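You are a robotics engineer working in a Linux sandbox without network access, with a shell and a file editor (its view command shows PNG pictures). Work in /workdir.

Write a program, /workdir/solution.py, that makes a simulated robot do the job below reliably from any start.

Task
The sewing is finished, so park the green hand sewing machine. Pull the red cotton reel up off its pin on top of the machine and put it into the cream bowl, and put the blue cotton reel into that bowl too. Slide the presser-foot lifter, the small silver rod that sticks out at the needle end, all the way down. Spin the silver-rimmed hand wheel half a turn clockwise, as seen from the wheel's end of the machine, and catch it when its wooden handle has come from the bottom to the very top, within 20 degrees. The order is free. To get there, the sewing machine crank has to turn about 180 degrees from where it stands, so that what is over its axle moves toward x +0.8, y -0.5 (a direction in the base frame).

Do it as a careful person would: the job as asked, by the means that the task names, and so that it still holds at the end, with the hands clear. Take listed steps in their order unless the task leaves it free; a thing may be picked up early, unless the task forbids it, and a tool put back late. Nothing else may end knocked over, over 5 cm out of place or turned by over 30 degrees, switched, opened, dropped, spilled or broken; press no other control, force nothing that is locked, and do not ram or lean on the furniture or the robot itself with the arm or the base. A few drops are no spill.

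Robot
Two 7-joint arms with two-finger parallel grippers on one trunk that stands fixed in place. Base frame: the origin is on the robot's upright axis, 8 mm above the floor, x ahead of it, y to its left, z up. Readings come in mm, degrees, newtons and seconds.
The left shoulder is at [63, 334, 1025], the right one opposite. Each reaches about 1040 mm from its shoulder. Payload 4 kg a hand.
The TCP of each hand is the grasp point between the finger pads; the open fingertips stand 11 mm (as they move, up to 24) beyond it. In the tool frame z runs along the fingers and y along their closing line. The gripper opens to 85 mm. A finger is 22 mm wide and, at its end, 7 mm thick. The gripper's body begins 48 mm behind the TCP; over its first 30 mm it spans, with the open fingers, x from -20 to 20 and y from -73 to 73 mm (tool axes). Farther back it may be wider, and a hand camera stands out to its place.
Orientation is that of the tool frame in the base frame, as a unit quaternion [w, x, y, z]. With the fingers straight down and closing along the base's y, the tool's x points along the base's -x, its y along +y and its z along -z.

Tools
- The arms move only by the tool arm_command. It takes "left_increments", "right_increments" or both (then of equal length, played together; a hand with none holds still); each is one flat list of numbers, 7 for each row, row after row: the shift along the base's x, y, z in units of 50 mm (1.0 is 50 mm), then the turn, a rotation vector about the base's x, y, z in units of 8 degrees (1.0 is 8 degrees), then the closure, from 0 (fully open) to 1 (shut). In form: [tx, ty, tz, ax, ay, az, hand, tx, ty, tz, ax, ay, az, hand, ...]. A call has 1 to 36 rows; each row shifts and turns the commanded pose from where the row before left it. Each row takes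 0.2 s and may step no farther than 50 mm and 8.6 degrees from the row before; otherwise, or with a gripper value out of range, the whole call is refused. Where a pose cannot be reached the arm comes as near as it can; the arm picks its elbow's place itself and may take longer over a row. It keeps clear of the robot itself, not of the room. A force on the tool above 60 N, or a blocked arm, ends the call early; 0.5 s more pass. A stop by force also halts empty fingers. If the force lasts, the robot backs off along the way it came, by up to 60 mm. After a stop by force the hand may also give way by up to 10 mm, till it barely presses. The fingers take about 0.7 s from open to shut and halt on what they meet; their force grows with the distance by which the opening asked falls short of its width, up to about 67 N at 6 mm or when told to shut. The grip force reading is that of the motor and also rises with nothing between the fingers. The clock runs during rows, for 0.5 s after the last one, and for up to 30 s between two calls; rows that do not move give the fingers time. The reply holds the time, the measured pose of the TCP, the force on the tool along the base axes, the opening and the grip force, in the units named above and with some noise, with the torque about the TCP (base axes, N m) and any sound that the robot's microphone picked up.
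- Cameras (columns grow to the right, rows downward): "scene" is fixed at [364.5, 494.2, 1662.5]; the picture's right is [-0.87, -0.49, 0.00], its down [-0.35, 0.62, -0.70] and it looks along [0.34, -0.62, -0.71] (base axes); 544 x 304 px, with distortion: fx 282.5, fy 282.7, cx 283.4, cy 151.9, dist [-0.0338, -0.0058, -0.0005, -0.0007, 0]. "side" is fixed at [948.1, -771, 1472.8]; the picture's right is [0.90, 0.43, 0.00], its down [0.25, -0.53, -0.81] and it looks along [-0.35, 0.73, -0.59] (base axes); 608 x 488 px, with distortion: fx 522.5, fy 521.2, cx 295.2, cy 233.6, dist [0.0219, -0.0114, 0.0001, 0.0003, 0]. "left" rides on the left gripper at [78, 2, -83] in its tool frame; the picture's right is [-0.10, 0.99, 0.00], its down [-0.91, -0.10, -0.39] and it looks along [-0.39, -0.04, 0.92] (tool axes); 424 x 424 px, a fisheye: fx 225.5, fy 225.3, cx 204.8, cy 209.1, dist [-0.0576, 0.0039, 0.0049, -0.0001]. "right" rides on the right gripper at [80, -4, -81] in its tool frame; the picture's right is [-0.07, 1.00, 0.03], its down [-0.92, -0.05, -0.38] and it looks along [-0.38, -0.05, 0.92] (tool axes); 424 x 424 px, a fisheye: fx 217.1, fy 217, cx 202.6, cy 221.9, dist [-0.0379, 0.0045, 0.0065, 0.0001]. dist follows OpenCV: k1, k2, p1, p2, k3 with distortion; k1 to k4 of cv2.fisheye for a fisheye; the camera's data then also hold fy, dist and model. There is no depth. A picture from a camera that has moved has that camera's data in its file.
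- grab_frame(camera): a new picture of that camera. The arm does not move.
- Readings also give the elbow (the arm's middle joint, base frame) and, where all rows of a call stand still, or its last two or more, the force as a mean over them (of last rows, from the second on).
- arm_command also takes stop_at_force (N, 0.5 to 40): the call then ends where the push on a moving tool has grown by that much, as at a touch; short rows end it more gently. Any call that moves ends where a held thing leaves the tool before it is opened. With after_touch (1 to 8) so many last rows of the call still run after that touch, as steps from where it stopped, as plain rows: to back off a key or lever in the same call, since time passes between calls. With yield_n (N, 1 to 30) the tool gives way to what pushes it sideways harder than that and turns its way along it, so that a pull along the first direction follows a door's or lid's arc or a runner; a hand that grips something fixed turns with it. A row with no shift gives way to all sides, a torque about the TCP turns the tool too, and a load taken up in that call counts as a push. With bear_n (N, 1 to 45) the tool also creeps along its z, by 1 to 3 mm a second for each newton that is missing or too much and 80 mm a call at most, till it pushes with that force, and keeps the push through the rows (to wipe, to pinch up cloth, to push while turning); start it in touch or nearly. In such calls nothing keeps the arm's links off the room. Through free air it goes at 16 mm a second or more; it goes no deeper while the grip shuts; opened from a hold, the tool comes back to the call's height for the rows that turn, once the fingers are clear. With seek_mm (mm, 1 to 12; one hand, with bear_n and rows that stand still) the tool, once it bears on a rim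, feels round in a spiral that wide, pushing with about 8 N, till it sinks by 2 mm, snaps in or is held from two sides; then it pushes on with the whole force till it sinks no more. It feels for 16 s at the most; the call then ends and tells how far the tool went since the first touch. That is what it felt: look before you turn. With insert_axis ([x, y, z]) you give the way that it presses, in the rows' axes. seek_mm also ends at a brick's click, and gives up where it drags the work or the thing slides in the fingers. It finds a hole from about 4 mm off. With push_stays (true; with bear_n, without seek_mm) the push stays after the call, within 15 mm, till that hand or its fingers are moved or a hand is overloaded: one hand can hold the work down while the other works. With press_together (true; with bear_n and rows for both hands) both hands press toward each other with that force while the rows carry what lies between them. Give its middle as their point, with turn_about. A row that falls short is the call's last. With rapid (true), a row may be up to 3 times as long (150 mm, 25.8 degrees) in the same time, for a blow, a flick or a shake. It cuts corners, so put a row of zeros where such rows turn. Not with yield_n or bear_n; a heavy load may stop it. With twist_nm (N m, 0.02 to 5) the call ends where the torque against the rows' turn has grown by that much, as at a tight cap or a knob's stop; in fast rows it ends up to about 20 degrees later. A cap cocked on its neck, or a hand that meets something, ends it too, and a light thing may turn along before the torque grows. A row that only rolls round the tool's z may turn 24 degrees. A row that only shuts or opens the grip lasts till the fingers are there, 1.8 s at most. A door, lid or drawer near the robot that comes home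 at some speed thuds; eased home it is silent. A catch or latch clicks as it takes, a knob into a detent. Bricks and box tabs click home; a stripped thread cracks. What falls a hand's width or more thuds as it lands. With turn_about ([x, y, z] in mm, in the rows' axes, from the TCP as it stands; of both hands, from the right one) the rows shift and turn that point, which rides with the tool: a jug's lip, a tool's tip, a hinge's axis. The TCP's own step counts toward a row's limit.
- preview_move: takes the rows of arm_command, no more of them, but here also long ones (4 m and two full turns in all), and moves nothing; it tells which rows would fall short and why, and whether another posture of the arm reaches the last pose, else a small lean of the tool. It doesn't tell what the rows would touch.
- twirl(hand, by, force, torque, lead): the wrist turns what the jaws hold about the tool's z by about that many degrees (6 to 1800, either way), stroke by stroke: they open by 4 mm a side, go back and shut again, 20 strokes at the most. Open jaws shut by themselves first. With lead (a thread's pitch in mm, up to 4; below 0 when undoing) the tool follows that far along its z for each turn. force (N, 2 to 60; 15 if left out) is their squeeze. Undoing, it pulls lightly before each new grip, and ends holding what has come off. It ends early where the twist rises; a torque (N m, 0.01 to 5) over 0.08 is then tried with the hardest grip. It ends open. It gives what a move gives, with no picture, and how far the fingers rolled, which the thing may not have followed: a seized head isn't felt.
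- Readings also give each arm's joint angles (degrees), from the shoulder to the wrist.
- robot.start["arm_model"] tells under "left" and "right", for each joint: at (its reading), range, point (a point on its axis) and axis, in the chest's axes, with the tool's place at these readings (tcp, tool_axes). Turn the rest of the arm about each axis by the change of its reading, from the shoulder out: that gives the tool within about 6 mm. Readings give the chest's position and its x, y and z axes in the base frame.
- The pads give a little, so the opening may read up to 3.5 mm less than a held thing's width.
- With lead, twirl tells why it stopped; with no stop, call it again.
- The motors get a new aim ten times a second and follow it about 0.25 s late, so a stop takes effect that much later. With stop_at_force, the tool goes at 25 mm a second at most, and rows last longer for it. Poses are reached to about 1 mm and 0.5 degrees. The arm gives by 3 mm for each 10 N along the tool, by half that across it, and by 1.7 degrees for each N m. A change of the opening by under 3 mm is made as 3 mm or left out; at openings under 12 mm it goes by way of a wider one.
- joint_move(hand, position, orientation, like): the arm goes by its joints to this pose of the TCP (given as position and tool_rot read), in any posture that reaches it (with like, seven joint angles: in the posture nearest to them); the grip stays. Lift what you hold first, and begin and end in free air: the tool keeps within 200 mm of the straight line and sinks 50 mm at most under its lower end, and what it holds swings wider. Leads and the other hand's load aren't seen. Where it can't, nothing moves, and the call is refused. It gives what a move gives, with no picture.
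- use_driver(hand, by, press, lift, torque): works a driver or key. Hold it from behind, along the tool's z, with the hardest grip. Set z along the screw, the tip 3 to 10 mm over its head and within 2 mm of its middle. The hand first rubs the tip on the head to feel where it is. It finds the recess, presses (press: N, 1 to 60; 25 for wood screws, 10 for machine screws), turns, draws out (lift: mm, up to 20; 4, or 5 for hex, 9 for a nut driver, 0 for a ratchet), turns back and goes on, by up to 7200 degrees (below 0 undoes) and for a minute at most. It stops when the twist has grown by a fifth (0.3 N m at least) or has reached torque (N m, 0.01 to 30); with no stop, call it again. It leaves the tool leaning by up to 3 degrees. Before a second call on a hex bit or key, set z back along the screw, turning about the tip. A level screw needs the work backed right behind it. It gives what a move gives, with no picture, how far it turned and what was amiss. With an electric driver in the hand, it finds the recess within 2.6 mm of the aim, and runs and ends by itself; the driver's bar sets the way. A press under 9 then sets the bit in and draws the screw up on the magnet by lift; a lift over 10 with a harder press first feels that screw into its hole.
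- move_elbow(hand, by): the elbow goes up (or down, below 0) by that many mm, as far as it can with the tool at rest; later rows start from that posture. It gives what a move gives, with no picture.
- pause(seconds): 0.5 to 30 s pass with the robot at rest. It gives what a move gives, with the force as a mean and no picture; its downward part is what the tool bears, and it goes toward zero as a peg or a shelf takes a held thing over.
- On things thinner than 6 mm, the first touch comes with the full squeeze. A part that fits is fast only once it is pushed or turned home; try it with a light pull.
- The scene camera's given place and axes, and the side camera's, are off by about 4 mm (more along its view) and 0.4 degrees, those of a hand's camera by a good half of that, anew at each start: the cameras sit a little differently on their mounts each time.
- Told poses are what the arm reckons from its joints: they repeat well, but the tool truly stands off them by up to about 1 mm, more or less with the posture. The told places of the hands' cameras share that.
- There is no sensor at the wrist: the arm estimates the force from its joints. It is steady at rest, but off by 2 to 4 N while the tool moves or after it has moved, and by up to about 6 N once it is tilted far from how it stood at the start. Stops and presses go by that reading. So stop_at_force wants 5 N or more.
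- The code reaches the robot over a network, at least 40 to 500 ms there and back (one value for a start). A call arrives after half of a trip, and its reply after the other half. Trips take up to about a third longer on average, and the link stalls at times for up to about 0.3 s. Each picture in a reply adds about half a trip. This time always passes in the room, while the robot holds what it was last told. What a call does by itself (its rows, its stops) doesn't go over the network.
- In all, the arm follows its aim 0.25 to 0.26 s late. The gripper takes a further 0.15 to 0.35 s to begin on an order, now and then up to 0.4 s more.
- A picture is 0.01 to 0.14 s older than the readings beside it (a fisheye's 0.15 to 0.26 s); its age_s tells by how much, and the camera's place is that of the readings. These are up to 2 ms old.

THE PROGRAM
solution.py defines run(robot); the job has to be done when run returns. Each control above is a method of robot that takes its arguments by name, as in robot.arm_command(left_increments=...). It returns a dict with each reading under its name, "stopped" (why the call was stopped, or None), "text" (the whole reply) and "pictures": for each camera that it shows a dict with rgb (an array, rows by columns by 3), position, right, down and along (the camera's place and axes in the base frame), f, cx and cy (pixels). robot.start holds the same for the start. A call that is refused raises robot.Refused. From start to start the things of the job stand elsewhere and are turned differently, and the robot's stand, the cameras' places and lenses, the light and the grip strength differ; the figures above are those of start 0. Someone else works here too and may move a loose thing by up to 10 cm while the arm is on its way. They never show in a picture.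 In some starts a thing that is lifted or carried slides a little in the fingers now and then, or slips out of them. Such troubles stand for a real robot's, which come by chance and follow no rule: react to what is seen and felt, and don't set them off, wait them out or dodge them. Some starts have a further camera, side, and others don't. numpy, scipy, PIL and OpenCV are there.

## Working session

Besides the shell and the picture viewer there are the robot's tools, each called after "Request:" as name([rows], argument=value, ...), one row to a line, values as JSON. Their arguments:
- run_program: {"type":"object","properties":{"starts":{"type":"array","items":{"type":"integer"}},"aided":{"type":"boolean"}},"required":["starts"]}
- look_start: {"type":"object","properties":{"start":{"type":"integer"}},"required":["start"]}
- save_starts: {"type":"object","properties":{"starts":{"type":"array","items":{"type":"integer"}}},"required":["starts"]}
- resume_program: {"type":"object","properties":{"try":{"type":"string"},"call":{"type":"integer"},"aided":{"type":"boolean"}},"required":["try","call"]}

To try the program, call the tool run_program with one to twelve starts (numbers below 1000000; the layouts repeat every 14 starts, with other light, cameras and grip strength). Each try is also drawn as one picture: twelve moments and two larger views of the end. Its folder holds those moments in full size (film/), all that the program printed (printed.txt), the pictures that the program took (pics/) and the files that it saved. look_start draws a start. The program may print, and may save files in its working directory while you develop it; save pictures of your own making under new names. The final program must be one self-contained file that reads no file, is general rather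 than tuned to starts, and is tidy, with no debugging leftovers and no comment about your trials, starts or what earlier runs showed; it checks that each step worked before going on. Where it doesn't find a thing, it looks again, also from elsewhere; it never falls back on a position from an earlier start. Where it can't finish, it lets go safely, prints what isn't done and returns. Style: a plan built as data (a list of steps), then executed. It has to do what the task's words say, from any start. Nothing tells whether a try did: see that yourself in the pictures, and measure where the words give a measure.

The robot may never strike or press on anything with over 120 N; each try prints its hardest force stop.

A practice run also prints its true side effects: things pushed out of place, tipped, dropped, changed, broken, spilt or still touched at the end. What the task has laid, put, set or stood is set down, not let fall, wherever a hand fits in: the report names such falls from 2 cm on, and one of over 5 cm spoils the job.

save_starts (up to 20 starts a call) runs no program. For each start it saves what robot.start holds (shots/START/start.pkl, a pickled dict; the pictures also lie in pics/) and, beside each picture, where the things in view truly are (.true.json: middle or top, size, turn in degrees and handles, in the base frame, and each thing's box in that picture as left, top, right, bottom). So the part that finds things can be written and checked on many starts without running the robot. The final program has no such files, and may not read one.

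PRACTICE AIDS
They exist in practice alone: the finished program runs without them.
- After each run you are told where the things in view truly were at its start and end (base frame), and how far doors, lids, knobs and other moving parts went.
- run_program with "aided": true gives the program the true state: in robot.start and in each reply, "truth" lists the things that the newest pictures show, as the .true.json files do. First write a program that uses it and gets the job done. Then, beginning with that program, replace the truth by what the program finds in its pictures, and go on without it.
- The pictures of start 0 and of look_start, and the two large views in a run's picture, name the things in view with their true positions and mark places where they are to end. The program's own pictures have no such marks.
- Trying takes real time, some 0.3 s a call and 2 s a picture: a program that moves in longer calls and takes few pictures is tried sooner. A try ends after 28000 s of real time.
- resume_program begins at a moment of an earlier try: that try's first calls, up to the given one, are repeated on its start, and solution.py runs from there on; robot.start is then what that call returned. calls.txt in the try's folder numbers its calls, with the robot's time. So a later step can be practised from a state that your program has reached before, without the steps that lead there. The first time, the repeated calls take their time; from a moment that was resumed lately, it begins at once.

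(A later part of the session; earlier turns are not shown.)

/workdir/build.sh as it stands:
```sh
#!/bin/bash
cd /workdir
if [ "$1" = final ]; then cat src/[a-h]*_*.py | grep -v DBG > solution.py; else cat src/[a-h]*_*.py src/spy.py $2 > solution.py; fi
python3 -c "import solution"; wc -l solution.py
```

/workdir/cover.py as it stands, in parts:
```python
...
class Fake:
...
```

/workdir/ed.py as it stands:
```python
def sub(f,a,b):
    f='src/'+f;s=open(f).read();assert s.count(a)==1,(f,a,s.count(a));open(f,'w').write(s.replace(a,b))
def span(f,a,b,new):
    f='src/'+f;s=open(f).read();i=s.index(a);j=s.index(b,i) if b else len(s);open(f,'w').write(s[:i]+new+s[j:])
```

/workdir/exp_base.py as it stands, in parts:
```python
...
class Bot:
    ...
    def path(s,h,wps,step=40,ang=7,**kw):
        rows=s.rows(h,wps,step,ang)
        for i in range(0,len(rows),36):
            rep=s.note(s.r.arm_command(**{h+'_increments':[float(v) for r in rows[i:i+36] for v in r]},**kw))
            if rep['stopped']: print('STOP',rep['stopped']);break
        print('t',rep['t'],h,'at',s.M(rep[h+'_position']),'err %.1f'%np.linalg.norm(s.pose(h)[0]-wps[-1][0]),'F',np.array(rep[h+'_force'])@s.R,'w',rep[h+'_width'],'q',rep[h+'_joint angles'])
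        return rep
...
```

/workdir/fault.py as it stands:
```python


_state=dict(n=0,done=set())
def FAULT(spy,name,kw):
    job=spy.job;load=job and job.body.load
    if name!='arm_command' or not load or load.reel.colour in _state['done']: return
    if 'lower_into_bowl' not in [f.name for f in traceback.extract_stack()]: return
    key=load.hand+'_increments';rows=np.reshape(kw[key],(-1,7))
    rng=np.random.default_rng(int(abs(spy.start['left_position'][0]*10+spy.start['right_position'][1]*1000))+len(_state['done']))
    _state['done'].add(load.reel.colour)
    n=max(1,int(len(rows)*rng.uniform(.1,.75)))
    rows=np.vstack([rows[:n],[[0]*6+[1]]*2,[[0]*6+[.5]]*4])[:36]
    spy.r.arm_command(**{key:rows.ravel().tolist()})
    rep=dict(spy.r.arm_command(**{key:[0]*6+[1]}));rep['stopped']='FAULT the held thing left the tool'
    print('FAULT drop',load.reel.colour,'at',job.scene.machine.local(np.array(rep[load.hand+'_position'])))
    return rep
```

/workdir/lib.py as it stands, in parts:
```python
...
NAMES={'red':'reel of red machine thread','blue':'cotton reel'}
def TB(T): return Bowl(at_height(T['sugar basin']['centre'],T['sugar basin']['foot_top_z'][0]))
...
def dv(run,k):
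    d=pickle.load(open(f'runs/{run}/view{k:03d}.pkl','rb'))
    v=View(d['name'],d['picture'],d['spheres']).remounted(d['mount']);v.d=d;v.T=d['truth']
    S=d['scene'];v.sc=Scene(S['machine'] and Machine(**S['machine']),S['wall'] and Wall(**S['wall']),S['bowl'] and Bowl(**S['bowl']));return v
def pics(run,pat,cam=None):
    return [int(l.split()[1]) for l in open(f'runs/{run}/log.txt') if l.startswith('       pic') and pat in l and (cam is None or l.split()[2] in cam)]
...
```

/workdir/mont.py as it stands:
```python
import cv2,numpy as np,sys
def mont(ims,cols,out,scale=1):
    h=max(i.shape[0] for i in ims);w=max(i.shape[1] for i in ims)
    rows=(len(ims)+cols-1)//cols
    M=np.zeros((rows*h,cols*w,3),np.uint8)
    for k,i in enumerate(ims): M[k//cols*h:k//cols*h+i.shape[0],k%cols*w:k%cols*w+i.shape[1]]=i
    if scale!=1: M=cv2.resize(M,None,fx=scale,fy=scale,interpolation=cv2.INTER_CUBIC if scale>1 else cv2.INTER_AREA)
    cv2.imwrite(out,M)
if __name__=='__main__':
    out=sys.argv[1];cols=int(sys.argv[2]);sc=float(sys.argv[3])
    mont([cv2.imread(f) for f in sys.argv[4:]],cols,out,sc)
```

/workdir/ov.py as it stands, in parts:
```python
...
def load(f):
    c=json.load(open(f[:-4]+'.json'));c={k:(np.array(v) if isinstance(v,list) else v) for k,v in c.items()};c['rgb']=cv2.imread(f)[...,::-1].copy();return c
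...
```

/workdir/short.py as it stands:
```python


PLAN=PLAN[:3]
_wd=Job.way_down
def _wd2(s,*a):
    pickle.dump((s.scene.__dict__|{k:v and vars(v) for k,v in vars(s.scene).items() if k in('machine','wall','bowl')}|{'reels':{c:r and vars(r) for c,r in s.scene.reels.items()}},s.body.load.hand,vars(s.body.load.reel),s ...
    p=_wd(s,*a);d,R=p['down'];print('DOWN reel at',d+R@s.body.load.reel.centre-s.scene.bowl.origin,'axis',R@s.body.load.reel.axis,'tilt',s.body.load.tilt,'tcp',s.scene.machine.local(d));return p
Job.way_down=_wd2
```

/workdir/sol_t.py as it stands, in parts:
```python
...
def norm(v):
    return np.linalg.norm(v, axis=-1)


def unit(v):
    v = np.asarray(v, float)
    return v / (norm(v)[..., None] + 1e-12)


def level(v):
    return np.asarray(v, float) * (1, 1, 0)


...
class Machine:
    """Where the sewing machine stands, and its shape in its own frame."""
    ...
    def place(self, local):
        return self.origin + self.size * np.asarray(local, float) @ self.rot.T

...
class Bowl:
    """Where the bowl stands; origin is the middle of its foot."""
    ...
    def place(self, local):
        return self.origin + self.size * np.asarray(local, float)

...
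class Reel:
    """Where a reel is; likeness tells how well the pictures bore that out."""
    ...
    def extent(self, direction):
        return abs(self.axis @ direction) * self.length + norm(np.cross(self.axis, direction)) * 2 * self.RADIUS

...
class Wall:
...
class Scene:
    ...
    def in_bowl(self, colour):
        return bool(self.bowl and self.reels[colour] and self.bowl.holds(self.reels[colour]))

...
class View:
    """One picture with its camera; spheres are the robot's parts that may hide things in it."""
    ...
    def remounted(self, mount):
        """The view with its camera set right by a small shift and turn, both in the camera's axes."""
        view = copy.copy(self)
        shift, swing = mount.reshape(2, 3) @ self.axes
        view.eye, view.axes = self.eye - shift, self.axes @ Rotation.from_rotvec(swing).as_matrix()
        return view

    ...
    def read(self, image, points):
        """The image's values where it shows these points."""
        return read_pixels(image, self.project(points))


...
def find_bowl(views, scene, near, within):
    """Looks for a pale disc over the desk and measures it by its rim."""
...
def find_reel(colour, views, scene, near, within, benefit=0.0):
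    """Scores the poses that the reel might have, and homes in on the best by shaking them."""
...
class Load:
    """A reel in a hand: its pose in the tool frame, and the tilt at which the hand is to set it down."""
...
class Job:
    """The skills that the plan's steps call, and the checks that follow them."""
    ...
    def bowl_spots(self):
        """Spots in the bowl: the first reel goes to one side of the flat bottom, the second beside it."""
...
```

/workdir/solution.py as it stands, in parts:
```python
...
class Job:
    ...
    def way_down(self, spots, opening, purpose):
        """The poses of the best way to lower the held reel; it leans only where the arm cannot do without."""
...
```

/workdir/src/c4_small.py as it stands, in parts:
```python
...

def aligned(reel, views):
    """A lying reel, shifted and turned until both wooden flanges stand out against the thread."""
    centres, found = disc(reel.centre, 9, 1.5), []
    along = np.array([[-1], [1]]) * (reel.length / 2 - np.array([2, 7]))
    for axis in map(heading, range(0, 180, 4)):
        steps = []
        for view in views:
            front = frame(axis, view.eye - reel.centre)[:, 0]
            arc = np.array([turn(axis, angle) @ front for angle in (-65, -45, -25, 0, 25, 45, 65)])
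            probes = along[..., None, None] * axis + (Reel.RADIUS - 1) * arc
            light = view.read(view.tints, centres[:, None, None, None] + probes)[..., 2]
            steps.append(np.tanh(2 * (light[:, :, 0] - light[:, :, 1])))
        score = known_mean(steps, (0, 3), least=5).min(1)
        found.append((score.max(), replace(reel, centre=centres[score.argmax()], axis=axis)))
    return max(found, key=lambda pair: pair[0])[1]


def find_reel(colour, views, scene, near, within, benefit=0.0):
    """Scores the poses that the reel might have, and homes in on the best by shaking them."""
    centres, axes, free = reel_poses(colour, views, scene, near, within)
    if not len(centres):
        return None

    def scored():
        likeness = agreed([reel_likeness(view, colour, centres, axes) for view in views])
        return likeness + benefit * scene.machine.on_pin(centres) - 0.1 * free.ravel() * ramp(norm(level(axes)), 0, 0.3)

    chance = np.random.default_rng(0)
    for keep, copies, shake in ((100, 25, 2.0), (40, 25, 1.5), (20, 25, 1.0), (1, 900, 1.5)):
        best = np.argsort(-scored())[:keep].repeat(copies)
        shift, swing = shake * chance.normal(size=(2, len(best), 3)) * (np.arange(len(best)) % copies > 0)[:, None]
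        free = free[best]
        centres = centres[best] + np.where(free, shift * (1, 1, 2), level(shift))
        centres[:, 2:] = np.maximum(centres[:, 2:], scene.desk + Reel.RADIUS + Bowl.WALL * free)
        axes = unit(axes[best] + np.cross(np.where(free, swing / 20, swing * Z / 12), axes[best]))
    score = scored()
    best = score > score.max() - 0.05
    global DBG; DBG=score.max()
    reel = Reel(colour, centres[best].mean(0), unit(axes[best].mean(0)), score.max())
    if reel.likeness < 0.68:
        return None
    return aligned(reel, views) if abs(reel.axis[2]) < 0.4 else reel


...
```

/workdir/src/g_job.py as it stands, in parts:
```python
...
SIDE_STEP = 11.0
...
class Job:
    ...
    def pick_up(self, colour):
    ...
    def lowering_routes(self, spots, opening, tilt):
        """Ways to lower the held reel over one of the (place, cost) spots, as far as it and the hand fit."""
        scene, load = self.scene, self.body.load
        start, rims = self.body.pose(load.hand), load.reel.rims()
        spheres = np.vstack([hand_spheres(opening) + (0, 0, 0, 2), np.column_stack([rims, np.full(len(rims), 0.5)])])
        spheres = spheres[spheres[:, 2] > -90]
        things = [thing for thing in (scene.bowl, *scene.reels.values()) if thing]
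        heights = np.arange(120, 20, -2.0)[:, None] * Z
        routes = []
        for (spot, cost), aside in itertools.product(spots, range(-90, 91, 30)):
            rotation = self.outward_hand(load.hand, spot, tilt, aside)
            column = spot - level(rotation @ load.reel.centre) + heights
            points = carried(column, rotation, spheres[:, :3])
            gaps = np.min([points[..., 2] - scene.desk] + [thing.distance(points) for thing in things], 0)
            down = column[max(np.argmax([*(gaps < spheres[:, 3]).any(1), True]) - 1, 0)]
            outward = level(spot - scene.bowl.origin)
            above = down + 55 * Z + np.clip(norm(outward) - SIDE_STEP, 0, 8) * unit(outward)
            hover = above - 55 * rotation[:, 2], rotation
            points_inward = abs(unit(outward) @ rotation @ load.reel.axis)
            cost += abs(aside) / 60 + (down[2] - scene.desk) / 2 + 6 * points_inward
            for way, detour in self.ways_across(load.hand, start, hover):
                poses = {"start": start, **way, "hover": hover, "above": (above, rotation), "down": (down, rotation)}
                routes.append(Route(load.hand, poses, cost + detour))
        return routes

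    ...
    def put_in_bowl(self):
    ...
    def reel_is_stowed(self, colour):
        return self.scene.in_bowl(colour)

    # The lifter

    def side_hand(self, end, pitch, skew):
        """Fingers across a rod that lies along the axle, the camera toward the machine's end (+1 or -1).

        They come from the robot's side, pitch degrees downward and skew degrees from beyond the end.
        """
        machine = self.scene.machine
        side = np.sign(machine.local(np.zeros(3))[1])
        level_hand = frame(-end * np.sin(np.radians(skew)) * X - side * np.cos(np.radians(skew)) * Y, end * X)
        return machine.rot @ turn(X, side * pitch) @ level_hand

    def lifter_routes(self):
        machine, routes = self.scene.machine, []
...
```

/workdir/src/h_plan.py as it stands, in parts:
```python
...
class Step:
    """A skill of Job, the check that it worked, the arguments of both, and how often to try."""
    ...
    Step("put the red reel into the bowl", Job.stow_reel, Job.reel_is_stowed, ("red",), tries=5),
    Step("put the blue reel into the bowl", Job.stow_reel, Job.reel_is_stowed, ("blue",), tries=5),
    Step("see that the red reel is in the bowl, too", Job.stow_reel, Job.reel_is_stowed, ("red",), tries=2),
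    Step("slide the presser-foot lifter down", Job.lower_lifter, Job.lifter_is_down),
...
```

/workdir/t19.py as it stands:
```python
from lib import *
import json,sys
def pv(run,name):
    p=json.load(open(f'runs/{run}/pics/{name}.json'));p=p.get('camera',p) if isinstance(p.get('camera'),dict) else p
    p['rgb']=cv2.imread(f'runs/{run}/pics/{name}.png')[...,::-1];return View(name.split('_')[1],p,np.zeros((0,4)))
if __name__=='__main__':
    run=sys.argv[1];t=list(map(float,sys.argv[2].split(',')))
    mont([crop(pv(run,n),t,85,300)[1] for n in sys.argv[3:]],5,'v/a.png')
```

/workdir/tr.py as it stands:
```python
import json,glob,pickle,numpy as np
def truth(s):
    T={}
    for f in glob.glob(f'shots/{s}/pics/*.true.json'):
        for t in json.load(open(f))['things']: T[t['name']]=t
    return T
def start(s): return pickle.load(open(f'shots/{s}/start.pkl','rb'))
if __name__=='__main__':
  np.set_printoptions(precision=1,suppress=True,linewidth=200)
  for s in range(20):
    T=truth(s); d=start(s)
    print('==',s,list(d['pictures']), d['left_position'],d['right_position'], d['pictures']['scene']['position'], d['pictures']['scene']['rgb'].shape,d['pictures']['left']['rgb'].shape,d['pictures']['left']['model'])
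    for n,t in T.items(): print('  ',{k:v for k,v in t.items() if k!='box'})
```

```bash
cd /workdir && awk '/DOWN/{f=1} f{print}' runs/016_start3101/log.txt | cut -c1-170 | head -60
```

```text
DOWN reel at [ 9.9 -4.9 32.7] axis [ 0.1 -0.1  1. ] tilt 46 tcp [330.1 198.9  47.9]
   75.5 arm l [368.4 212.5 140.6] F [0.1 0.4 1.5] w 30.8 q [-45  42 -14  97 -49  52 122]
       pic 7 left ['put_in_bowl', 'lower_into_bowl', 'track_bowl']
        find_bowl  140.0 Bowl(origin=([604.6, 402.3, 757.7]), yaw=(1.6819205143063035e-05), size=(1.010771736053499)) score [1.0, 0.99] cpu 0.1
   80.5 arm l [330.7 199.1 102. ] F [-0.5 -0.5  0.6] w 30.8 q [-42  46 -16  98 -52  45 125]
       pic 8 left ['put_in_bowl', 'lower_into_bowl', 'track_bowl']
        find_bowl  140.0 Bowl(origin=([604.9, 402.5, 757.7]), yaw=(0.0001073961660076371), size=(1.0112386456386953)) score [1.0, 1.0] cpu 0.0
   87.6 arm l [331.1 198.9  47.4] F [-0.5 -0.6  1.9] w 30.8 q [-42  53 -17  98 -55  41 132]
   89.0 arm l [331.2 198.8  47.5] F [-0.5 -0.6  2. ] w 42.3 q [-42  53 -17  98 -55  41 132]
   91.4 arm l [331.3 199.5 102.9] F [-0.4 -0.7  1.9] w 42.3 q [-41  46 -16  98 -52  46 125]
   93.5 arm l [331.3 199.5 102.7] F [-0.4 -0.7  1.9] w 85.1 q [-41  46 -16  98 -52  46 125]
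       pic 9 left ['attempt', 'stow_reel', 'put_in_bowl']
   96.8 arm l [368.7 211.6 140.3] F [ 1.2 -0.9  1.6] w 85.1 q [-45  42 -14  97 -49  52 122]
       pic 10 left ['attempt', 'stow_reel', 'put_in_bowl']
        find_bowl  140.0 Bowl(origin=([604.9, 402.5, 757.5]), yaw=(-7.482731849296865e-05), size=(1.0157439615766597)) score [1.0, 1.0] cpu 0.1
        find_reel red 42.0 Reel(colour='red', centre=([608.7, 401.7, 782.5]), axis=([ 0., -0.,  1.]), likeness=(0.9993014610932685)) score 1.0 cpu 0.2
  102.3 arm l [369.3 212.6 409.5] F [-0.1 -0.2  2. ] w 85.1 q [-44  25 -12  71 -41  83  90]
  117.4 joi l [152.4 273.8 409.8] F [-0.6 -2.2  0.4] w 85.1 q [12 25  0 54  0 90  1]
  121.7 arm l [116.7 217.7 129.5] F [-0.6 -2.9 -1.6] w 85.1 q [12 41  0 78  0 49  1]
       pic 11 left ['stow_reel', 'pick_up', 'reach_for']
        find_reel blue 140.0 Reel(colour='blue', centre=([681.6, 189.8, 778.5]), axis=([0., 0., 1.]), likeness=(1.0)) score 1.0 cpu 0.1
  125.2 arm l [111.8 210.   84.9] F [-1.1 -3.5 -0.3] w 85.1 q [12 45  0 78  0 44  1]
       pic 12 left ['stow_reel', 'pick_up', 'reach_for']
        find_reel blue 140.0 Reel(colour='blue', centre=([682. , 189.5, 778.5]), axis=([0., 0., 1.]), likeness=(0.9910485176009095)) score 0.99 cpu 0.1
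  128.4 arm l [111.6 209.9  85.3] F [-0.9 -3.4 -0.3] w 62.3 q [12 45  0 78  0 44  1]
  131.5 arm l [106.  200.4  36.8] F [-2.  -2.5  0.7] w 62.3 q [12 51  0 78  0 40  1]
  133.3 arm l [106.  200.4  37.1] F [-2.1 -2.5  0.9] w 30.4 q [12 51  0 78  0 40  1]
  138.1 arm l [114.1 213.7 130.7] F [-0.3 -2.8 -1. ] w 30.4 q [12 42  0 77  0 50  1]
DOWN reel at [-28.9  -5.3  51.9] axis [-0. -0.  1.] tilt 12 tcp [335.6 234.4  68.1]
  143.8 arm l [339.2 253.  176.6] F [-0.9 -1.3  0.4] w 30.4 q [-4 24  5 99 -3 45  4]
       pic 13 left ['put_in_bowl', 'lower_into_bowl', 'track_bowl']
        find_bowl  140.0 Bowl(origin=([605.8, 402.5, 757.7]), yaw=(-1.052694860050173e-05), size=(1.0100091541698966)) score [1.0, 1.0] cpu 0.1
  148.9 arm l [336.2 241.5 122.3] F [-0.3 -1.9  0. ] w 30.4 q [ -5  30   4 101  -4  37   5]
       pic 14 left ['put_in_bowl', 'lower_into_bowl', 'track_bowl']
        find_bowl  140.0 Bowl(origin=([606.1, 402.6, 757.7]), yaw=(-2.7434640407379924e-06), size=(1.0097605601775148)) score [1.0, 1.0] cpu 0.0
  154.9 arm l [336.  236.4  87. ] F [-0.4 -1.4  1.8] w 30.4 q [ -5  34   4 102  -5  32   5]
STOP 155 stopped in row 18 (left hand): the force on the tool changed by as much as was asked; the commanded pose now lies on the row's line, as far along as the tool got
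  156.3 arm l [336.1 236.7  86.8] F [-0.6 -0.9  0.7] w 41.6 q [ -5  34   4 102  -5  32   5]
  158.3 arm l [337.4 241.3 122.8] F [-1.6 -1.7 -0.3] w 41.6 q [ -5  30   4 101  -4  37   5]
  159.9 arm l [337.4 241.3 122.5] F [-1.4 -1.6 -0.5] w 85.1 q [ -5  30   4 101  -4  37   4]
       pic 15 left ['attempt', 'stow_reel', 'put_in_bowl']
  163.2 arm l [339.2 253.1 176.4] F [-0.2 -2.1 -0.7] w 85.1 q [-4 24  5 99 -3 45  3]
       pic 16 left ['attempt', 'stow_reel', 'put_in_bowl']
        find_bowl  140.0 Bowl(origin=([608.4, 402.7, 757.5]), yaw=(3.5942323046031714e-06), size=(1.0131098198229707)) score [0.98, 1.0] cpu 0.1
        find_reel blue 42.0 Reel(colour='blue', centre=([580.9, 406. , 781.3]), axis=([-0.4,  0. ,  0.9]), likeness=(0.8798045342832681)) score 0.88 cpu 0.1
        find_reel red 42.0 Reel(colour='red', centre=([624.4, 400.8, 781.7]), axis=([-0., -0.,  1.]), likeness=(0.998859144591168)) score 1.0 cpu 0.1
The sewing machine is parked.
cpu 27
```

```bash
cd /workdir && cat > t20.py <<'E'
from lib import *
import sys,re
for run in sys.argv[1:]:
    L=open(f'runs/{run}/log.txt').read().split('\n');out=[]
    for i,l in enumerate(L):
        if l.startswith('       pic') and "'put_in_bowl']" in l and 'w 8' in L[i-1] and 'w 8' not in L[i-2] and 'pic' not in L[i-2]:
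            k=int(l.split()[1]);a=pickle.load(open(f'runs/{run}/view{k-1:03d}.pkl','rb'));b=pickle.load(open(f'runs/{run}/view{k+1:03d}.pkl','rb'))
            c=a['held'];h=a['name'];B=TB(a['truth']).origin;m=Machine(**a['scene']['machine'])
            tcp0=np.array(a['readings'][h+'_position']);off=np.array(a['truth'][NAMES[c]]['centre'])-tcp0
            w,*q=a['readings'][h+'_tool_rot'];R=Rotation.from_quat([*q,w]).as_matrix()
            tcp=m.place(np.array(re.search(r'\[([^\]]*)\]',L[i-3])[1].split(),float));rel=tcp+off-B;end=np.array(b['truth'][NAMES[c]]['centre'])-TB(b['truth']).origin
            out.append('%s t%2d off%4.0f rel r%2.0f z%2.0f lean%2d %s-> r%2.0f z%2.0f lean%2d'%(c[0],np.degrees(np.arccos(-R[2,2])),off[2],norm(rel[:2]),rel[2],a['truth'][NAMES[c]]['tilt'],'S' if 'STOP' in L[i-4] else ' ',norm(end[:2]),end[2],b['truth'][NAMES[c]]['tilt']))
    print(run.ljust(14),' | '.join(out))
E
python3 t20.py $(cd runs; ls -d 009_* 010_* 013_* 016_*)
```

```text
009_start11    r t36 off -20 rel r12 z27 lean 0  -> r11 z22 lean 0 | b t11 off -18 rel r22 z35 lean 0  -> r15 z30 lean 8
009_start13    r t11 off -23 rel r11 z24 lean 0  -> r10 z22 lean 0 | b t 0 off -21 rel r21 z34 lean 0  -> r15 z29 lean 4
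009_start4     r t46 off -15 rel r12 z34 lean 0  -> r11 z22 lean 0 | b t11 off -21 rel r24 z35 lean 0  -> r17 z31 lean 0
009_start6     r t12 off -21 rel r11 z23 lean 0  -> r11 z22 lean 0 | b t 0 off -18 rel r20 z41 lean 0  -> r16 z30 lean12
009_start7     b t11 off -17 rel r10 z27 lean 0  -> r12 z25 lean 0
009_start8     r t35 off -20 rel r13 z27 lean 0  -> r13 z22 lean 0 | b t12 off -20 rel r20 z34 lean 0  -> r17 z30 lean 8
010_start14    r t24 off -20 rel r12 z23 lean 0  -> r11 z22 lean 0 | b t23 off-222 rel r125 z-167 lean 0  -> r122 z-111 lean 0
010_start15    r t12 off -18 rel r11 z25 lean 0  -> r11 z22 lean 0 | b t11 off -16 rel r23 z36 lean 0  -> r17 z32 lean 2
010_start16    r t46 off -18 rel r12 z31 lean 0  -> r11 z22 lean 0 | b t12 off -18 rel r23 z35 lean 0  -> r17 z30 lean 8
010_start17    r t36 off -18 rel r12 z25 lean 0  -> r12 z22 lean 0 | b t 0 off -17 rel r24 z36 lean 0  -> r16 z30 lean 5
010_start19    r t35 off -20 rel r11 z28 lean 0  -> r11 z22 lean 0 | b t24 off -18 rel r23 z39 lean 0  -> r16 z30 lean 7
010_start23    r t35 off -20 rel r13 z27 lean 0  -> r12 z22 lean 0
010_start24    r t12 off -16 rel r11 z25 lean 0  -> r10 z22 lean 0 | b t 0 off -15 rel r21 z38 lean 0  -> r17 z31 lean 5
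010_start26    r t11 off -19 rel r11 z26 lean 0  -> r 9 z22 lean 0 | b t 0 off -18 rel r22 z39 lean 0  -> r13 z27 lean11
010_start7     b t11 off -21 rel r12 z26 lean 0 S-> r11 z25 lean 0
013_start0     b t12 off -19 rel r14 z28 lean 0  -> r13 z25 lean 0 | r t11 off -21 rel r18 z31 lean 0  -> r16 z28 lean 0
013_start12    r t11 off -18 rel r11 z25 lean 0  -> r12 z22 lean 0 | b t 0 off -17 rel r23 z41 lean 0  -> r14 z29 lean 5
013_start3     r t23 off -15 rel r14 z24 lean 0  -> r13 z22 lean 0 | b t 0 off -15 rel r18 z35 lean 0  -> r17 z30 lean 1
013_start9     r t36 off -19 rel r11 z28 lean 1  -> r13 z22 lean 0 | b t12 off -19 rel r24 z33 lean 0  -> r17 z32 lean 0
016_start3101  r t46 off -17 rel r10 z32 lean10  -> r 4 z22 lean 0 | b t11 off -17 rel r33 z71 lean 0 S-> r24 z31 lean28
```

```bash
cd /workdir && ./build.sh final >/dev/null && cp solution.py sol_t.py && cat > t21.py <<'E'
from t19 import *
ref=dv('016_start3101',10);sc=ref.sc;print(ref.T['sugar basin'],sc.bowl)
vs=[pv('015_start3101',n).remounted(ref.d['mount']) for n in ('050_left','053_left')]
sc.bowl=find_bowl(vs,sc,sc.bowl.origin,140);print(sc.bowl)
red=find_reel('red',vs,sc,sc.bowl.origin,42);print(red)
for n in '042_left 050_left 075_left 079_left 086_left'.split():
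    v=pv('015_start3101',n);r=ref.d['readings'];w,*q=r['left_tool_rot'];R=Rotation.from_quat([*q,w]).as_matrix();raw=View('left',ref.d['picture'],0)
    Rn=v.axes.T@raw.axes@R;tcp=v.eye-Rn@((raw.eye-r['left_position'])@R);print(n,tcp-sc.bowl.origin,Rn[:,2]*100)
import sol_t as S
sd,hand,lr,tilt,rd=pickle.load(open('runs/016_start3101/down_blue.pkl','rb'))
j=S.Job(Fake(tr.start(7)));j.scene.machine=S.Machine(**sd['machine']);j.scene.wall=S.Wall(**sd['wall']);j.scene.bowl=S.Bowl(**vars(sc.bowl));j.scene.reels['red']=S.Reel(**vars(red))
j.body.readings=rd;j.body.load=S.Load(hand,S.Reel(**lr),tilt);j.body.can_follow=lambda *a:True
p=j.way_down(j.bowl_spots(),41.4,'');d,R=p['down'];print('down',d+R@lr['centre']-sc.bowl.origin,'above tcp',p['above'][0]-sc.bowl.origin)
E
python3 t21.py
```

```text
{'name': 'sugar basin', 'centre': [605.0, 402.0, 782.0], 'size': [110.0, 105.0, 51.0], 'yaw': -43.0, 'tilt': 0, 'foot_top_z': [756.0, 807.0]} Bowl(origin=array([604.9, 402.5, 757.7]), yaw=np.float64(0.0001073961660076371), size=np.float64(1.0112386456386953))
Bowl(origin=array([604.6, 402.5, 757.6]), yaw=np.float64(7.889659167939123e-05), size=np.float64(1.0146594346871503))
Reel(colour='red', centre=array([604.4, 402.3, 781.5]), axis=array([-0., -0.,  1.]), likeness=np.float64(1.0))
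042_left [  1.6  -3.  103.6] [ 42.3 -58.1 -69.6]
050_left [  1.6  -3.3 103.9] [ 42.2 -58.1 -69.6]
075_left [ 19.   -9.8 188.9] [ 20.3   2.6 -97.9]
079_left [ 32.2  -9.3 135.1] [ 20.3   2.6 -97.9]
086_left [ 32.9  -9.  135.1] [ 20.3   2.6 -97.9]
down [26.  -6.1 63.9] above tcp [ 31.9  -8.1 135. ]
```

```bash
cd /workdir && python3 - <<'E'
from ed import *
sub('c4_small.py','''        centres[:, 2:] = np.maximum(centres[:, 2:], scene.desk + Reel.RADIUS + Bowl.WALL * free)
''','')
sub('c4_small.py','''swing * Z / 12), axes[best]))
''','''swing * Z / 12), axes[best]))
        centres = np.where(free, settled_in_bowl(Reel(colour, centres, axes), scene), centres)
''')
sub('c4_small.py','''def aligned(''','''def settled_in_bowl(reels, scene):
    """The reel poses' centres, none below the bowl's floor; a lone reel in the middle rests on that floor."""
    lowest = scene.bowl.origin[2] + Bowl.WALL + reels.extent(Z) / 2
    alone = not any(scene.in_bowl(colour) for colour in scene.reels if colour != reels.colour)
    on_floor = alone & (norm(level(reels.centre - scene.bowl.origin)) < 16)
    return np.column_stack([reels.centre[:, :2], np.where(on_floor, lowest, np.maximum(lowest, reels.centre[:, 2]))])


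def aligned(''')
sub('g_job.py','''            above = down + 55 * Z + np.clip(norm(outward) - SIDE_STEP, 0, 8) * unit(outward)
''','''            above = down + 55 * Z + np.interp(norm(outward), (SIDE_STEP, 19, 23, 31), (0, 8, 8, 0)) * unit(outward)
''')
sub('g_job.py','''        return self.scene.in_bowl(colour)

''','''        return self.scene.in_bowl(colour)

    def make_room(self, colour):
        """Takes the reel up again and sets it to one side, if it has come to rest in the middle of the bowl."""
        if not self.leaves_room(colour):
            self.pick_up(colour)
        if self.body.load:
            self.put_in_bowl()

    def leaves_room(self, colour):
        scene = self.scene
        alone = list(filter(scene.in_bowl, scene.reels)) == [colour]
        return not alone or norm(level(scene.reels[colour].centre - scene.bowl.origin)) > 0.6 * SIDE_STEP

''')
sub('h_plan.py','''    Step("put the blue''','''    Step("leave room in the bowl for the blue reel", Job.make_room, Job.leaves_room, ("red",), tries=2),
    Step("put the blue''')
E
cat > t22.py <<'E'
from lib import *
for run in sorted(os.path.basename(p) for p in glob.glob('runs/009_*')+glob.glob('runs/01[0346]_*')):
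    ks=pics(run,"'put_in_bowl']");vs=[dv(run,k) for k in ks[:2]];v=vs[1];c=pickle.load(open(f'runs/{run}/view{ks[0]-1:03d}.pkl','rb'))['held']
    v.sc.bowl=find_bowl(vs,v.sc,v.sc.bowl.origin,140) or v.sc.bowl;t=np.array(v.T[NAMES[c]]['centre'])
    r=find_reel(c,vs,v.sc,v.sc.bowl.origin,42)
    print(run,c,r and 'r %.1f true %.1f dz %.1f lean %d score %.2f'%(norm(level(r.centre-v.sc.bowl.origin)),norm(level(t-TB(v.T).origin)),r.centre[2]-t[2],np.degrees(np.arccos(abs(r.axis[2]))),r.likeness))
E
python3 t22.py; sed -i 's/PLAN\[:3\]/PLAN[:4]/' short.py; ./build.sh dev short.py
```

```text
009_start11 red r 11.4 true 11.4 dz 3.2 lean 0 score 1.00
009_start13 red r 10.9 true 10.2 dz 4.1 lean 1 score 0.99
009_start4 red r 11.1 true 11.2 dz 2.2 lean 0 score 1.00
009_start6 red r 11.0 true 10.8 dz 1.9 lean 1 score 0.99
009_start7 blue r 11.0 true 11.7 dz 1.6 lean 1 score 0.99
009_start8 red r 12.9 true 13.0 dz 4.4 lean 0 score 0.99
010_start14 red r 11.1 true 11.4 dz 3.4 lean 0 score 1.00
010_start15 red r 11.3 true 11.0 dz 0.8 lean 2 score 0.99
010_start16 red r 11.1 true 10.8 dz 3.6 lean 1 score 1.00
010_start17 red r 11.3 true 11.7 dz 1.0 lean 1 score 1.00
010_start19 red r 11.9 true 11.0 dz 3.6 lean 0 score 1.00
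010_start23 red r 12.4 true 12.4 dz 4.4 lean 1 score 1.00
010_start24 red r 10.7 true 10.3 dz -1.2 lean 1 score 0.99
010_start26 red r 9.6 true 9.5 dz 1.3 lean 2 score 0.99
010_start7 blue r 10.0 true 11.2 dz 1.6 lean 2 score 0.99
013_start0 blue r 12.1 true 13.2 dz 3.1 lean 1 score 0.99
013_start12 red r 10.4 true 11.7 dz 0.8 lean 2 score 0.98
013_start3 red r 12.9 true 12.7 dz -1.1 lean 0 score 0.98
013_start9 red r 13.2 true 13.0 dz 3.5 lean 0 score 1.00
014_start0 red r 3.7 true 4.1 dz 5.1 lean 90 score 0.90
014_start11 red r 10.8 true 9.9 dz 6.2 lean 90 score 0.90
014_start2 red r 7.6 true 7.6 dz 0.9 lean 90 score 0.72
014_start4 red r 13.5 true 11.7 dz 1.2 lean 90 score 0.82
014_start8 red r 9.5 true 10.0 dz 2.8 lean 90 score 0.88
016_start3101 red r 4.3 true 4.5 dz 2.6 lean 0 score 1.00
1851 solution.py
```

```bash
cd /workdir && python3 - <<'E'
from ed import *
sub('h_plan.py','Job.reel_is_stowed, ("red",), tries=2)','Job.reel_is_stowed, ("red",))')
E
(cat short.py; sed "s/done=set())/done=set())/; s/^    if name!='arm_command' or not load or/    if name!='arm_command' or not load or load.reel.colour=='blue' or job.scene.machine.yaw>80 or/" fault.py) > both.py; ./build.sh dev both.py
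```

```text
1867 solution.py
```

Request:
run_program(starts=[3101,0], aided=true)

```text
start 3101: the program ran to its end; ended at 165 s after 70 calls; force stops 0; side effects: sewing foot was not taken as far as it goes; cotton reel was let fall 2 cm into its place; picture: runs/017_start3101/film.png
truly, at the start (base frame, mm): reel of red machine thread middle [904.0, 154.0, 1010.0], turned -129.0 degrees; sugar basin middle [605.0, 402.0, 782.0], turned -43.0 degrees; cotton reel middle [681.0, 190.0, 777.0], turned 60.0 degrees; presser foot lifter middle [842.0, 374.0, 878.0], slid to 0.2 (shut 0.0, open 27.0); sewing machine crank middle [949.0, 21.0, 955.0], turned to 0.0 degrees (shut 0.0, open 360.0)
truly, at the end (base frame, mm): reel of red machine thread middle [622.0, 403.0, 781.0], turned 168.0 degrees; sugar basin middle [605.0, 402.0, 782.0], turned -43.0 degrees; cotton reel middle [593.0, 397.0, 784.0], turned 65.0 degrees; presser foot lifter middle [842.0, 374.0, 878.0], slid to 0.2 (shut 0.0, open 27.0); sewing machine crank middle [949.0, 21.0, 955.0], turned to 0.0 degrees (shut 0.0, open 360.0); quilt patch middle [400.0, 513.0, 760.0], its own corners [[285.0, 509.0, 759.0], [400.0, 402.0, 761.0], [509.0, 516.0, 762.0], [394.0, 622.0, 761.0]], 100% lying open; needle bar middle [829.0, 349.0, 866.0], slid to 2.0 (shut 0.0, open 30.0); sewing table button drawer middle [693.0, 306.0, 652.0], slid to 0.0 (shut 0.0, open 352.0); quilt patch middle [531.0, 664.0, 760.0], its own corners [[417.0, 660.0, 759.0], [532.0, 553.0, 761.0], [641.0, 666.0, 762.0], [526.0, 773.0, 761.0]], 100% lying open; sewing table thread drawer middle [444.0, 522.0, 652.0], slid to 0.0 (shut 0.0, open 352.0); hand sewing machine middle [884.0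, 211.0, 897.0], turned -71.0 degrees
truly, parts that move: presser foot lifter slides from 0 (shut) to 27 (open) mm: 0.2 at the start, 0.2 to 0.2 on the way, 0.2 at the end; sewing machine crank turns from 0 (shut) to 360 (open) degrees: 0 at the start, 0 to 0 on the way, 0 at the end; needle bar slides from 0 (shut) to 30 (open) mm: 2 at the start, 2 to 2 on the way, 2 at the end; sewing table scrap drawer slides from 0 (shut) to 352 (open) mm: 69.6 at the start, 69.6 to 69.6 on the way, 69.6 at the end; sewing table button drawer slides from 0 (shut) to 352 (open) mm: 0 at the start, 0 to 0 on the way, 0 at the end; sewing table thread drawer slides from 0 (shut) to 352 (open) mm: 0 at the start, 0 to 0 on the way, 0 at the end
DOWN reel at [ 9.9 -4.9 32. ] axis [ 0.1 -0.1  1. ] tilt 46 tcp [330.  199.1  47.9]
DOWN reel at [-25.7  -7.5  52.4] axis [ 0. -0.  1.] tilt 12 tcp [333.  233.1  68.2]
The sewing machine is parked.
cpu 26

start 0: the program ran to its end; ended at 533 s after 262 calls; force stops 0; side effects: machine reel on the floor; sewing foot was not taken as far as it goes; picture: runs/017_start0/film.png
truly, at the start (base frame, mm): reel of red machine thread middle [772.0, -255.0, 1005.0], turned -30.0 degrees; sugar basin middle [658.0, 193.0, 777.0], turned -152.0 degrees; cotton reel middle [640.0, -54.0, 772.0], turned -18.0 degrees; presser foot lifter middle [906.0, -71.0, 873.0], slid to 0.2 (shut 0.0, open 27.0); sewing machine crank middle [696.0, -374.0, 950.0], turned to 0.0 degrees (shut 0.0, open 360.0)
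truly, at the end (base frame, mm): sugar basin middle [658.0, 193.0, 777.0], turned -152.0 degrees; cotton reel middle [670.0, 191.0, 776.0], turned 3.0 degrees; presser foot lifter middle [906.0, -71.0, 873.0], slid to 0.2 (shut 0.0, open 27.0); sewing machine crank middle [696.0, -374.0, 950.0], turned to 0.0 degrees (shut 0.0, open 360.0); quilt patch middle [740.0, 361.0, 755.0], its own corners [[666.0, 449.0, 754.0], [654.0, 292.0, 756.0], [810.0, 277.0, 757.0], [822.0, 433.0, 756.0]], 100% lying open; sewing table thread drawer middle [720.0, 335.0, 647.0], slid to 54.8 (shut 0.0, open 352.0); sewing table button drawer middle [760.0, 2.0, 647.0], slid to 0.0 (shut 0.0, open 352.0); needle bar middle [878.0, -76.0, 861.0], slid to 2.0 (shut 0.0, open 30.0); quilt patch middle [940.0, 352.0, 755.0], its own corners [[866.0, 439.0, 754.0], [853.0, 282.0, 756.0], [1009.0, 267.0, 757.0], [1022.0, 424.0, 756.0]], 100% lying open; hand sewing machine middle [805.0, -205.0, 892.0], turned -123.0 degrees
truly, parts that move: presser foot lifter slides from 0 (shut) to 27 (open) mm: 0.2 at the start, 0.2 to 0.2 on the way, 0.2 at the end; sewing machine crank turns from 0 (shut) to 360 (open) degrees: 0 at the start, 0 to 0 on the way, 0 at the end; needle bar slides from 0 (shut) to 30 (open) mm: 2 at the start, 2 to 2 on the way, 2 at the end; sewing table scrap drawer slides from 0 (shut) to 352 (open) mm: 52.6 at the start, 52.6 to 52.6 on the way, 52.6 at the end; sewing table button drawer slides from 0 (shut) to 352 (open) mm: 0 at the start, 0 to 0 on the way, 0 at the end; sewing table thread drawer slides from 0 (shut) to 352 (open) mm: 54.8 at the start, 54.8 to 54.8 on the way, 54.8 at the end
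DOWN reel at [ 7.6  8.  23.6] axis [ 0. -0.  1.] tilt 24 tcp [321.4 339.8  41.3]
FAULT drop red at [107.8 131.4 272.7]
put the red reel into the bowl: FAULT the held thing left the tool
put the red reel into the bowl: the red reel is not where it was
put the red reel into the bowl: the red reel is not where it was
put the red reel into the bowl: the red reel is not to be seen
put the red reel into the bowl: the red reel is not where it was
DOWN reel at [10.7 -2.6 26.3] axis [ 0. -0.  1.] tilt 12 tcp [318.2 332.5  41.5]
Not done: put the red reel into the bowl
cpu 99
```

```bash
cd /workdir && python3 t20.py 017_start3101 017_start0
```

```text
017_start3101  r t46 off -17 rel r11 z32 lean10  -> r 6 z22 lean 0 | b t11 off -17 rel r26 z52 lean 0  -> r13 z28 lean 9
017_start0     b t12 off -17 rel r12 z25 lean 0  -> r12 z25 lean 0
```

```bash
cd /workdir && python3 - <<'E'
from ed import *
sub('g_job.py','> 0.6 * SIDE_STEP','> 0.8 * SIDE_STEP')
E
./build.sh dev short.py
```

```text
1851 solution.py
```

Request:
run_program(starts=[3101,7], aided=true)

```text
start 3101: the program ran to its end; ended at 226 s after 99 calls; force stops 0; side effects: sewing foot was not taken as far as it goes; picture: runs/018_start3101/film.png
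truly, at the start (base frame, mm): reel of red machine thread middle [904.0, 154.0, 1010.0], turned -129.0 degrees; sugar basin middle [605.0, 402.0, 782.0], turned -43.0 degrees; cotton reel middle [681.0, 190.0, 777.0], turned 60.0 degrees; presser foot lifter middle [842.0, 374.0, 878.0], slid to 0.2 (shut 0.0, open 27.0); sewing machine crank middle [949.0, 21.0, 955.0], turned to 0.0 degrees (shut 0.0, open 360.0)
truly, at the end (base frame, mm): reel of red machine thread middle [618.0, 405.0, 778.0], turned -141.0 degrees; sugar basin middle [606.0, 398.0, 782.0], turned -42.0 degrees; cotton reel middle [591.0, 390.0, 788.0], turned 106.0 degrees; presser foot lifter middle [842.0, 374.0, 878.0], slid to 0.2 (shut 0.0, open 27.0); sewing machine crank middle [949.0, 21.0, 955.0], turned to 0.0 degrees (shut 0.0, open 360.0); needle bar middle [829.0, 349.0, 866.0], slid to 2.0 (shut 0.0, open 30.0); quilt patch middle [400.0, 513.0, 760.0], its own corners [[285.0, 509.0, 759.0], [400.0, 402.0, 761.0], [509.0, 516.0, 762.0], [394.0, 622.0, 761.0]], 100% lying open; sewing table button drawer middle [693.0, 306.0, 652.0], slid to 0.0 (shut 0.0, open 352.0); sewing table thread drawer middle [444.0, 522.0, 652.0], slid to 0.0 (shut 0.0, open 352.0); quilt patch middle [531.0, 664.0, 760.0], its own corners [[417.0, 660.0, 759.0], [532.0, 553.0, 761.0], [641.0, 666.0, 762.0], [526.0, 773.0, 761.0]], 100% lying open; hand sewing machine middle [884.0, 211.0, 897.0], turned -71.0 degrees
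truly, parts that move: presser foot lifter slides from 0 (shut) to 27 (open) mm: 0.2 at the start, 0.2 to 0.2 on the way, 0.2 at the end; sewing machine crank turns from 0 (shut) to 360 (open) degrees: 0 at the start, 0 to 0 on the way, 0 at the end; needle bar slides from 0 (shut) to 30 (open) mm: 2 at the start, 2 to 2 on the way, 2 at the end; sewing table scrap drawer slides from 0 (shut) to 352 (open) mm: 69.6 at the start, 69.6 to 69.6 on the way, 69.6 at the end; sewing table button drawer slides from 0 (shut) to 352 (open) mm: 0 at the start, 0 to 0 on the way, 0 at the end; sewing table thread drawer slides from 0 (shut) to 352 (open) mm: 0 at the start, 0 to 0 on the way, 0 at the end
DOWN reel at [ 9.9 -4.9 32.4] axis [ 0.1 -0.1  1. ] tilt 46 tcp [329.6 198.8  47.8]
DOWN reel at [ 9.2  6.1 25.1] axis [0. 0. 1.] tilt 12 tcp [334.5 195.6  44.2]
DOWN reel at [-17.1 -10.8  34. ] axis [-0. -0.  1.] tilt 12 tcp [322.9 222.2  50.2]
The sewing machine is parked.
cpu 38

start 7: the program ran to its end; ended at 211 s after 80 calls; force stops 0; side effects: sewing foot was not taken as far as it goes; picture: runs/018_start7/film.png
truly, at the start (base frame, mm): reel of red machine thread middle [904.0, 154.0, 1010.0], turned -129.0 degrees; sugar basin middle [605.0, 402.0, 782.0], turned -43.0 degrees; cotton reel middle [681.0, 190.0, 777.0], turned 60.0 degrees; presser foot lifter middle [842.0, 374.0, 878.0], slid to 0.2 (shut 0.0, open 27.0); sewing machine crank middle [949.0, 21.0, 955.0], turned to 0.0 degrees (shut 0.0, open 360.0)
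truly, at the end (base frame, mm): reel of red machine thread middle [619.0, 409.0, 780.0], turned -135.0 degrees; sugar basin middle [605.0, 402.0, 782.0], turned -43.0 degrees; cotton reel middle [593.0, 393.0, 785.0], turned 74.0 degrees; presser foot lifter middle [842.0, 374.0, 878.0], slid to 0.2 (shut 0.0, open 27.0); sewing machine crank middle [949.0, 21.0, 955.0], turned to 0.0 degrees (shut 0.0, open 360.0); quilt patch middle [400.0, 513.0, 760.0], its own corners [[285.0, 509.0, 759.0], [400.0, 402.0, 761.0], [509.0, 516.0, 762.0], [394.0, 622.0, 761.0]], 100% lying open; needle bar middle [829.0, 349.0, 866.0], slid to 2.0 (shut 0.0, open 30.0); sewing table button drawer middle [693.0, 306.0, 652.0], slid to 0.0 (shut 0.0, open 352.0); quilt patch middle [531.0, 664.0, 760.0], its own corners [[417.0, 660.0, 759.0], [532.0, 553.0, 761.0], [641.0, 666.0, 762.0], [526.0, 773.0, 761.0]], 100% lying open; sewing table thread drawer middle [444.0, 522.0, 652.0], slid to 0.0 (shut 0.0, open 352.0); hand sewing machine middle [884.0, 211.0, 897.0], turned -71.0 degrees
truly, parts that move: presser foot lifter slides from 0 (shut) to 27 (open) mm: 0.2 at the start, 0.2 to 0.2 on the way, 0.2 at the end; sewing machine crank turns from 0 (shut) to 360 (open) degrees: 0 at the start, 0 to 0 on the way, 0 at the end; needle bar slides from 0 (shut) to 30 (open) mm: 2 at the start, 2 to 2 on the way, 2 at the end; sewing table scrap drawer slides from 0 (shut) to 352 (open) mm: 69.6 at the start, 69.6 to 69.6 on the way, 69.6 at the end; sewing table button drawer slides from 0 (shut) to 352 (open) mm: 0 at the start, 0 to 0 on the way, 0 at the end; sewing table thread drawer slides from 0 (shut) to 352 (open) mm: 0 at the start, 0 to 0 on the way, 0 at the end
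DOWN reel at [11.   0.7 32.4] axis [ 0.2 -0.1  1. ] tilt 46 tcp [332.5 199.2  47.8]
DOWN reel at [-22.1  -7.9  44.4] axis [-0. -0.  1.] tilt 12 tcp [331.7 230.3  60.2]
The sewing machine is parked.
cpu 38
```

```bash
cd /workdir && python3 t20.py 018_start3101 018_start7
```

```text
018_start3101  r t45 off -17 rel r11 z32 lean12  -> r 7 z22 lean 0 | r t11 off -22 rel r13 z24 lean 0  -> r14 z22 lean 0 | b t12 off -21 rel r21 z31 lean 0  -> r17 z32 lean 0
018_start7     r t45 off -15 rel r10 z33 lean10  -> r 9 z22 lean 0 | b t12 off -16 rel r23 z44 lean 0  -> r15 z29 lean13
```

```bash
cd /workdir && ./build.sh final && awk 'length>120{print FNR": "length}' solution.py; grep -c "DBG\|truth\|FAULT\|pickle" solution.py; cp solution.py solution_v2.py; tail -66 solution.py
```

```text
1790 solution.py
0
        views = [] if self.handle_is_on_top() else [self.crank_up()]
        self.measure_crank(views + [self.look_at(machine.on_crank(180), machine.yaw + 145, 230)])

    def handle_is_on_top(self):
        return abs(self.scene.crank_angle - 180) <= TOP_TOLERANCE


# ---------------------------------------------------------------------------------- the plan


@dataclass(frozen=True)
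class Step:
    """A skill of Job, the check that it worked, the arguments of both, and how often to try."""

    name: str
    action: object
    check: object
    arguments: tuple = ()
    tries: int = 3
    needs_survey: bool = True


PLAN = [
    Step("find the machine and the bowl", Job.survey, Job.knows_scene, needs_survey=False),
    Step("put the red reel into the bowl", Job.stow_reel, Job.reel_is_stowed, ("red",), tries=5),
    Step("leave room in the bowl for the blue reel", Job.make_room, Job.leaves_room, ("red",), tries=2),
    Step("put the blue reel into the bowl", Job.stow_reel, Job.reel_is_stowed, ("blue",), tries=5),
    Step("see that the red reel is in the bowl, too", Job.stow_reel, Job.reel_is_stowed, ("red",)),
    Step("slide the presser-foot lifter down", Job.lower_lifter, Job.lifter_is_down),
    Step("turn the hand wheel until its handle is on top", Job.turn_wheel, Job.handle_is_on_top, tries=4),
    Step("take the hands clear", Job.stand_back, Job.hands_are_clear, needs_survey=False),
]


def attempt(job, name, action):
    """Runs the action; on a setback it says why and frees the hands. Tells whether the action ran through."""
    troubles = Setback, job.body.robot.Refused
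    try:
        action()
        return True
    except troubles as trouble:
        print(f"{name}: {trouble}")
        with suppress(*troubles):
            job.recover()
        return False


def carry_out(job, step):
    """Tries the step until its check holds; after a setback the scene is surveyed anew."""
    action, check = (partial(function, job, *step.arguments) for function in (step.action, step.check))
    for _ in range(step.tries):
        ready = job.surveyed or job.body.load or not step.needs_survey or attempt(job, step.name, job.survey)
        if ready and attempt(job, step.name, action) and check():
            return
    if job.body.load:
        attempt(job, "set the reel down", job.set_down)


def run(robot):
    job = Job(robot)
    for step in PLAN:
        carry_out(job, step)
        if not job.knows_scene() or job.body.load:
            break
    not_done = [step.name for step in PLAN if not (job.knows_scene() and step.check(job, *step.arguments))]
    print("Not done: " + "; ".join(not_done) if not_done else "The sewing machine is parked.")
```

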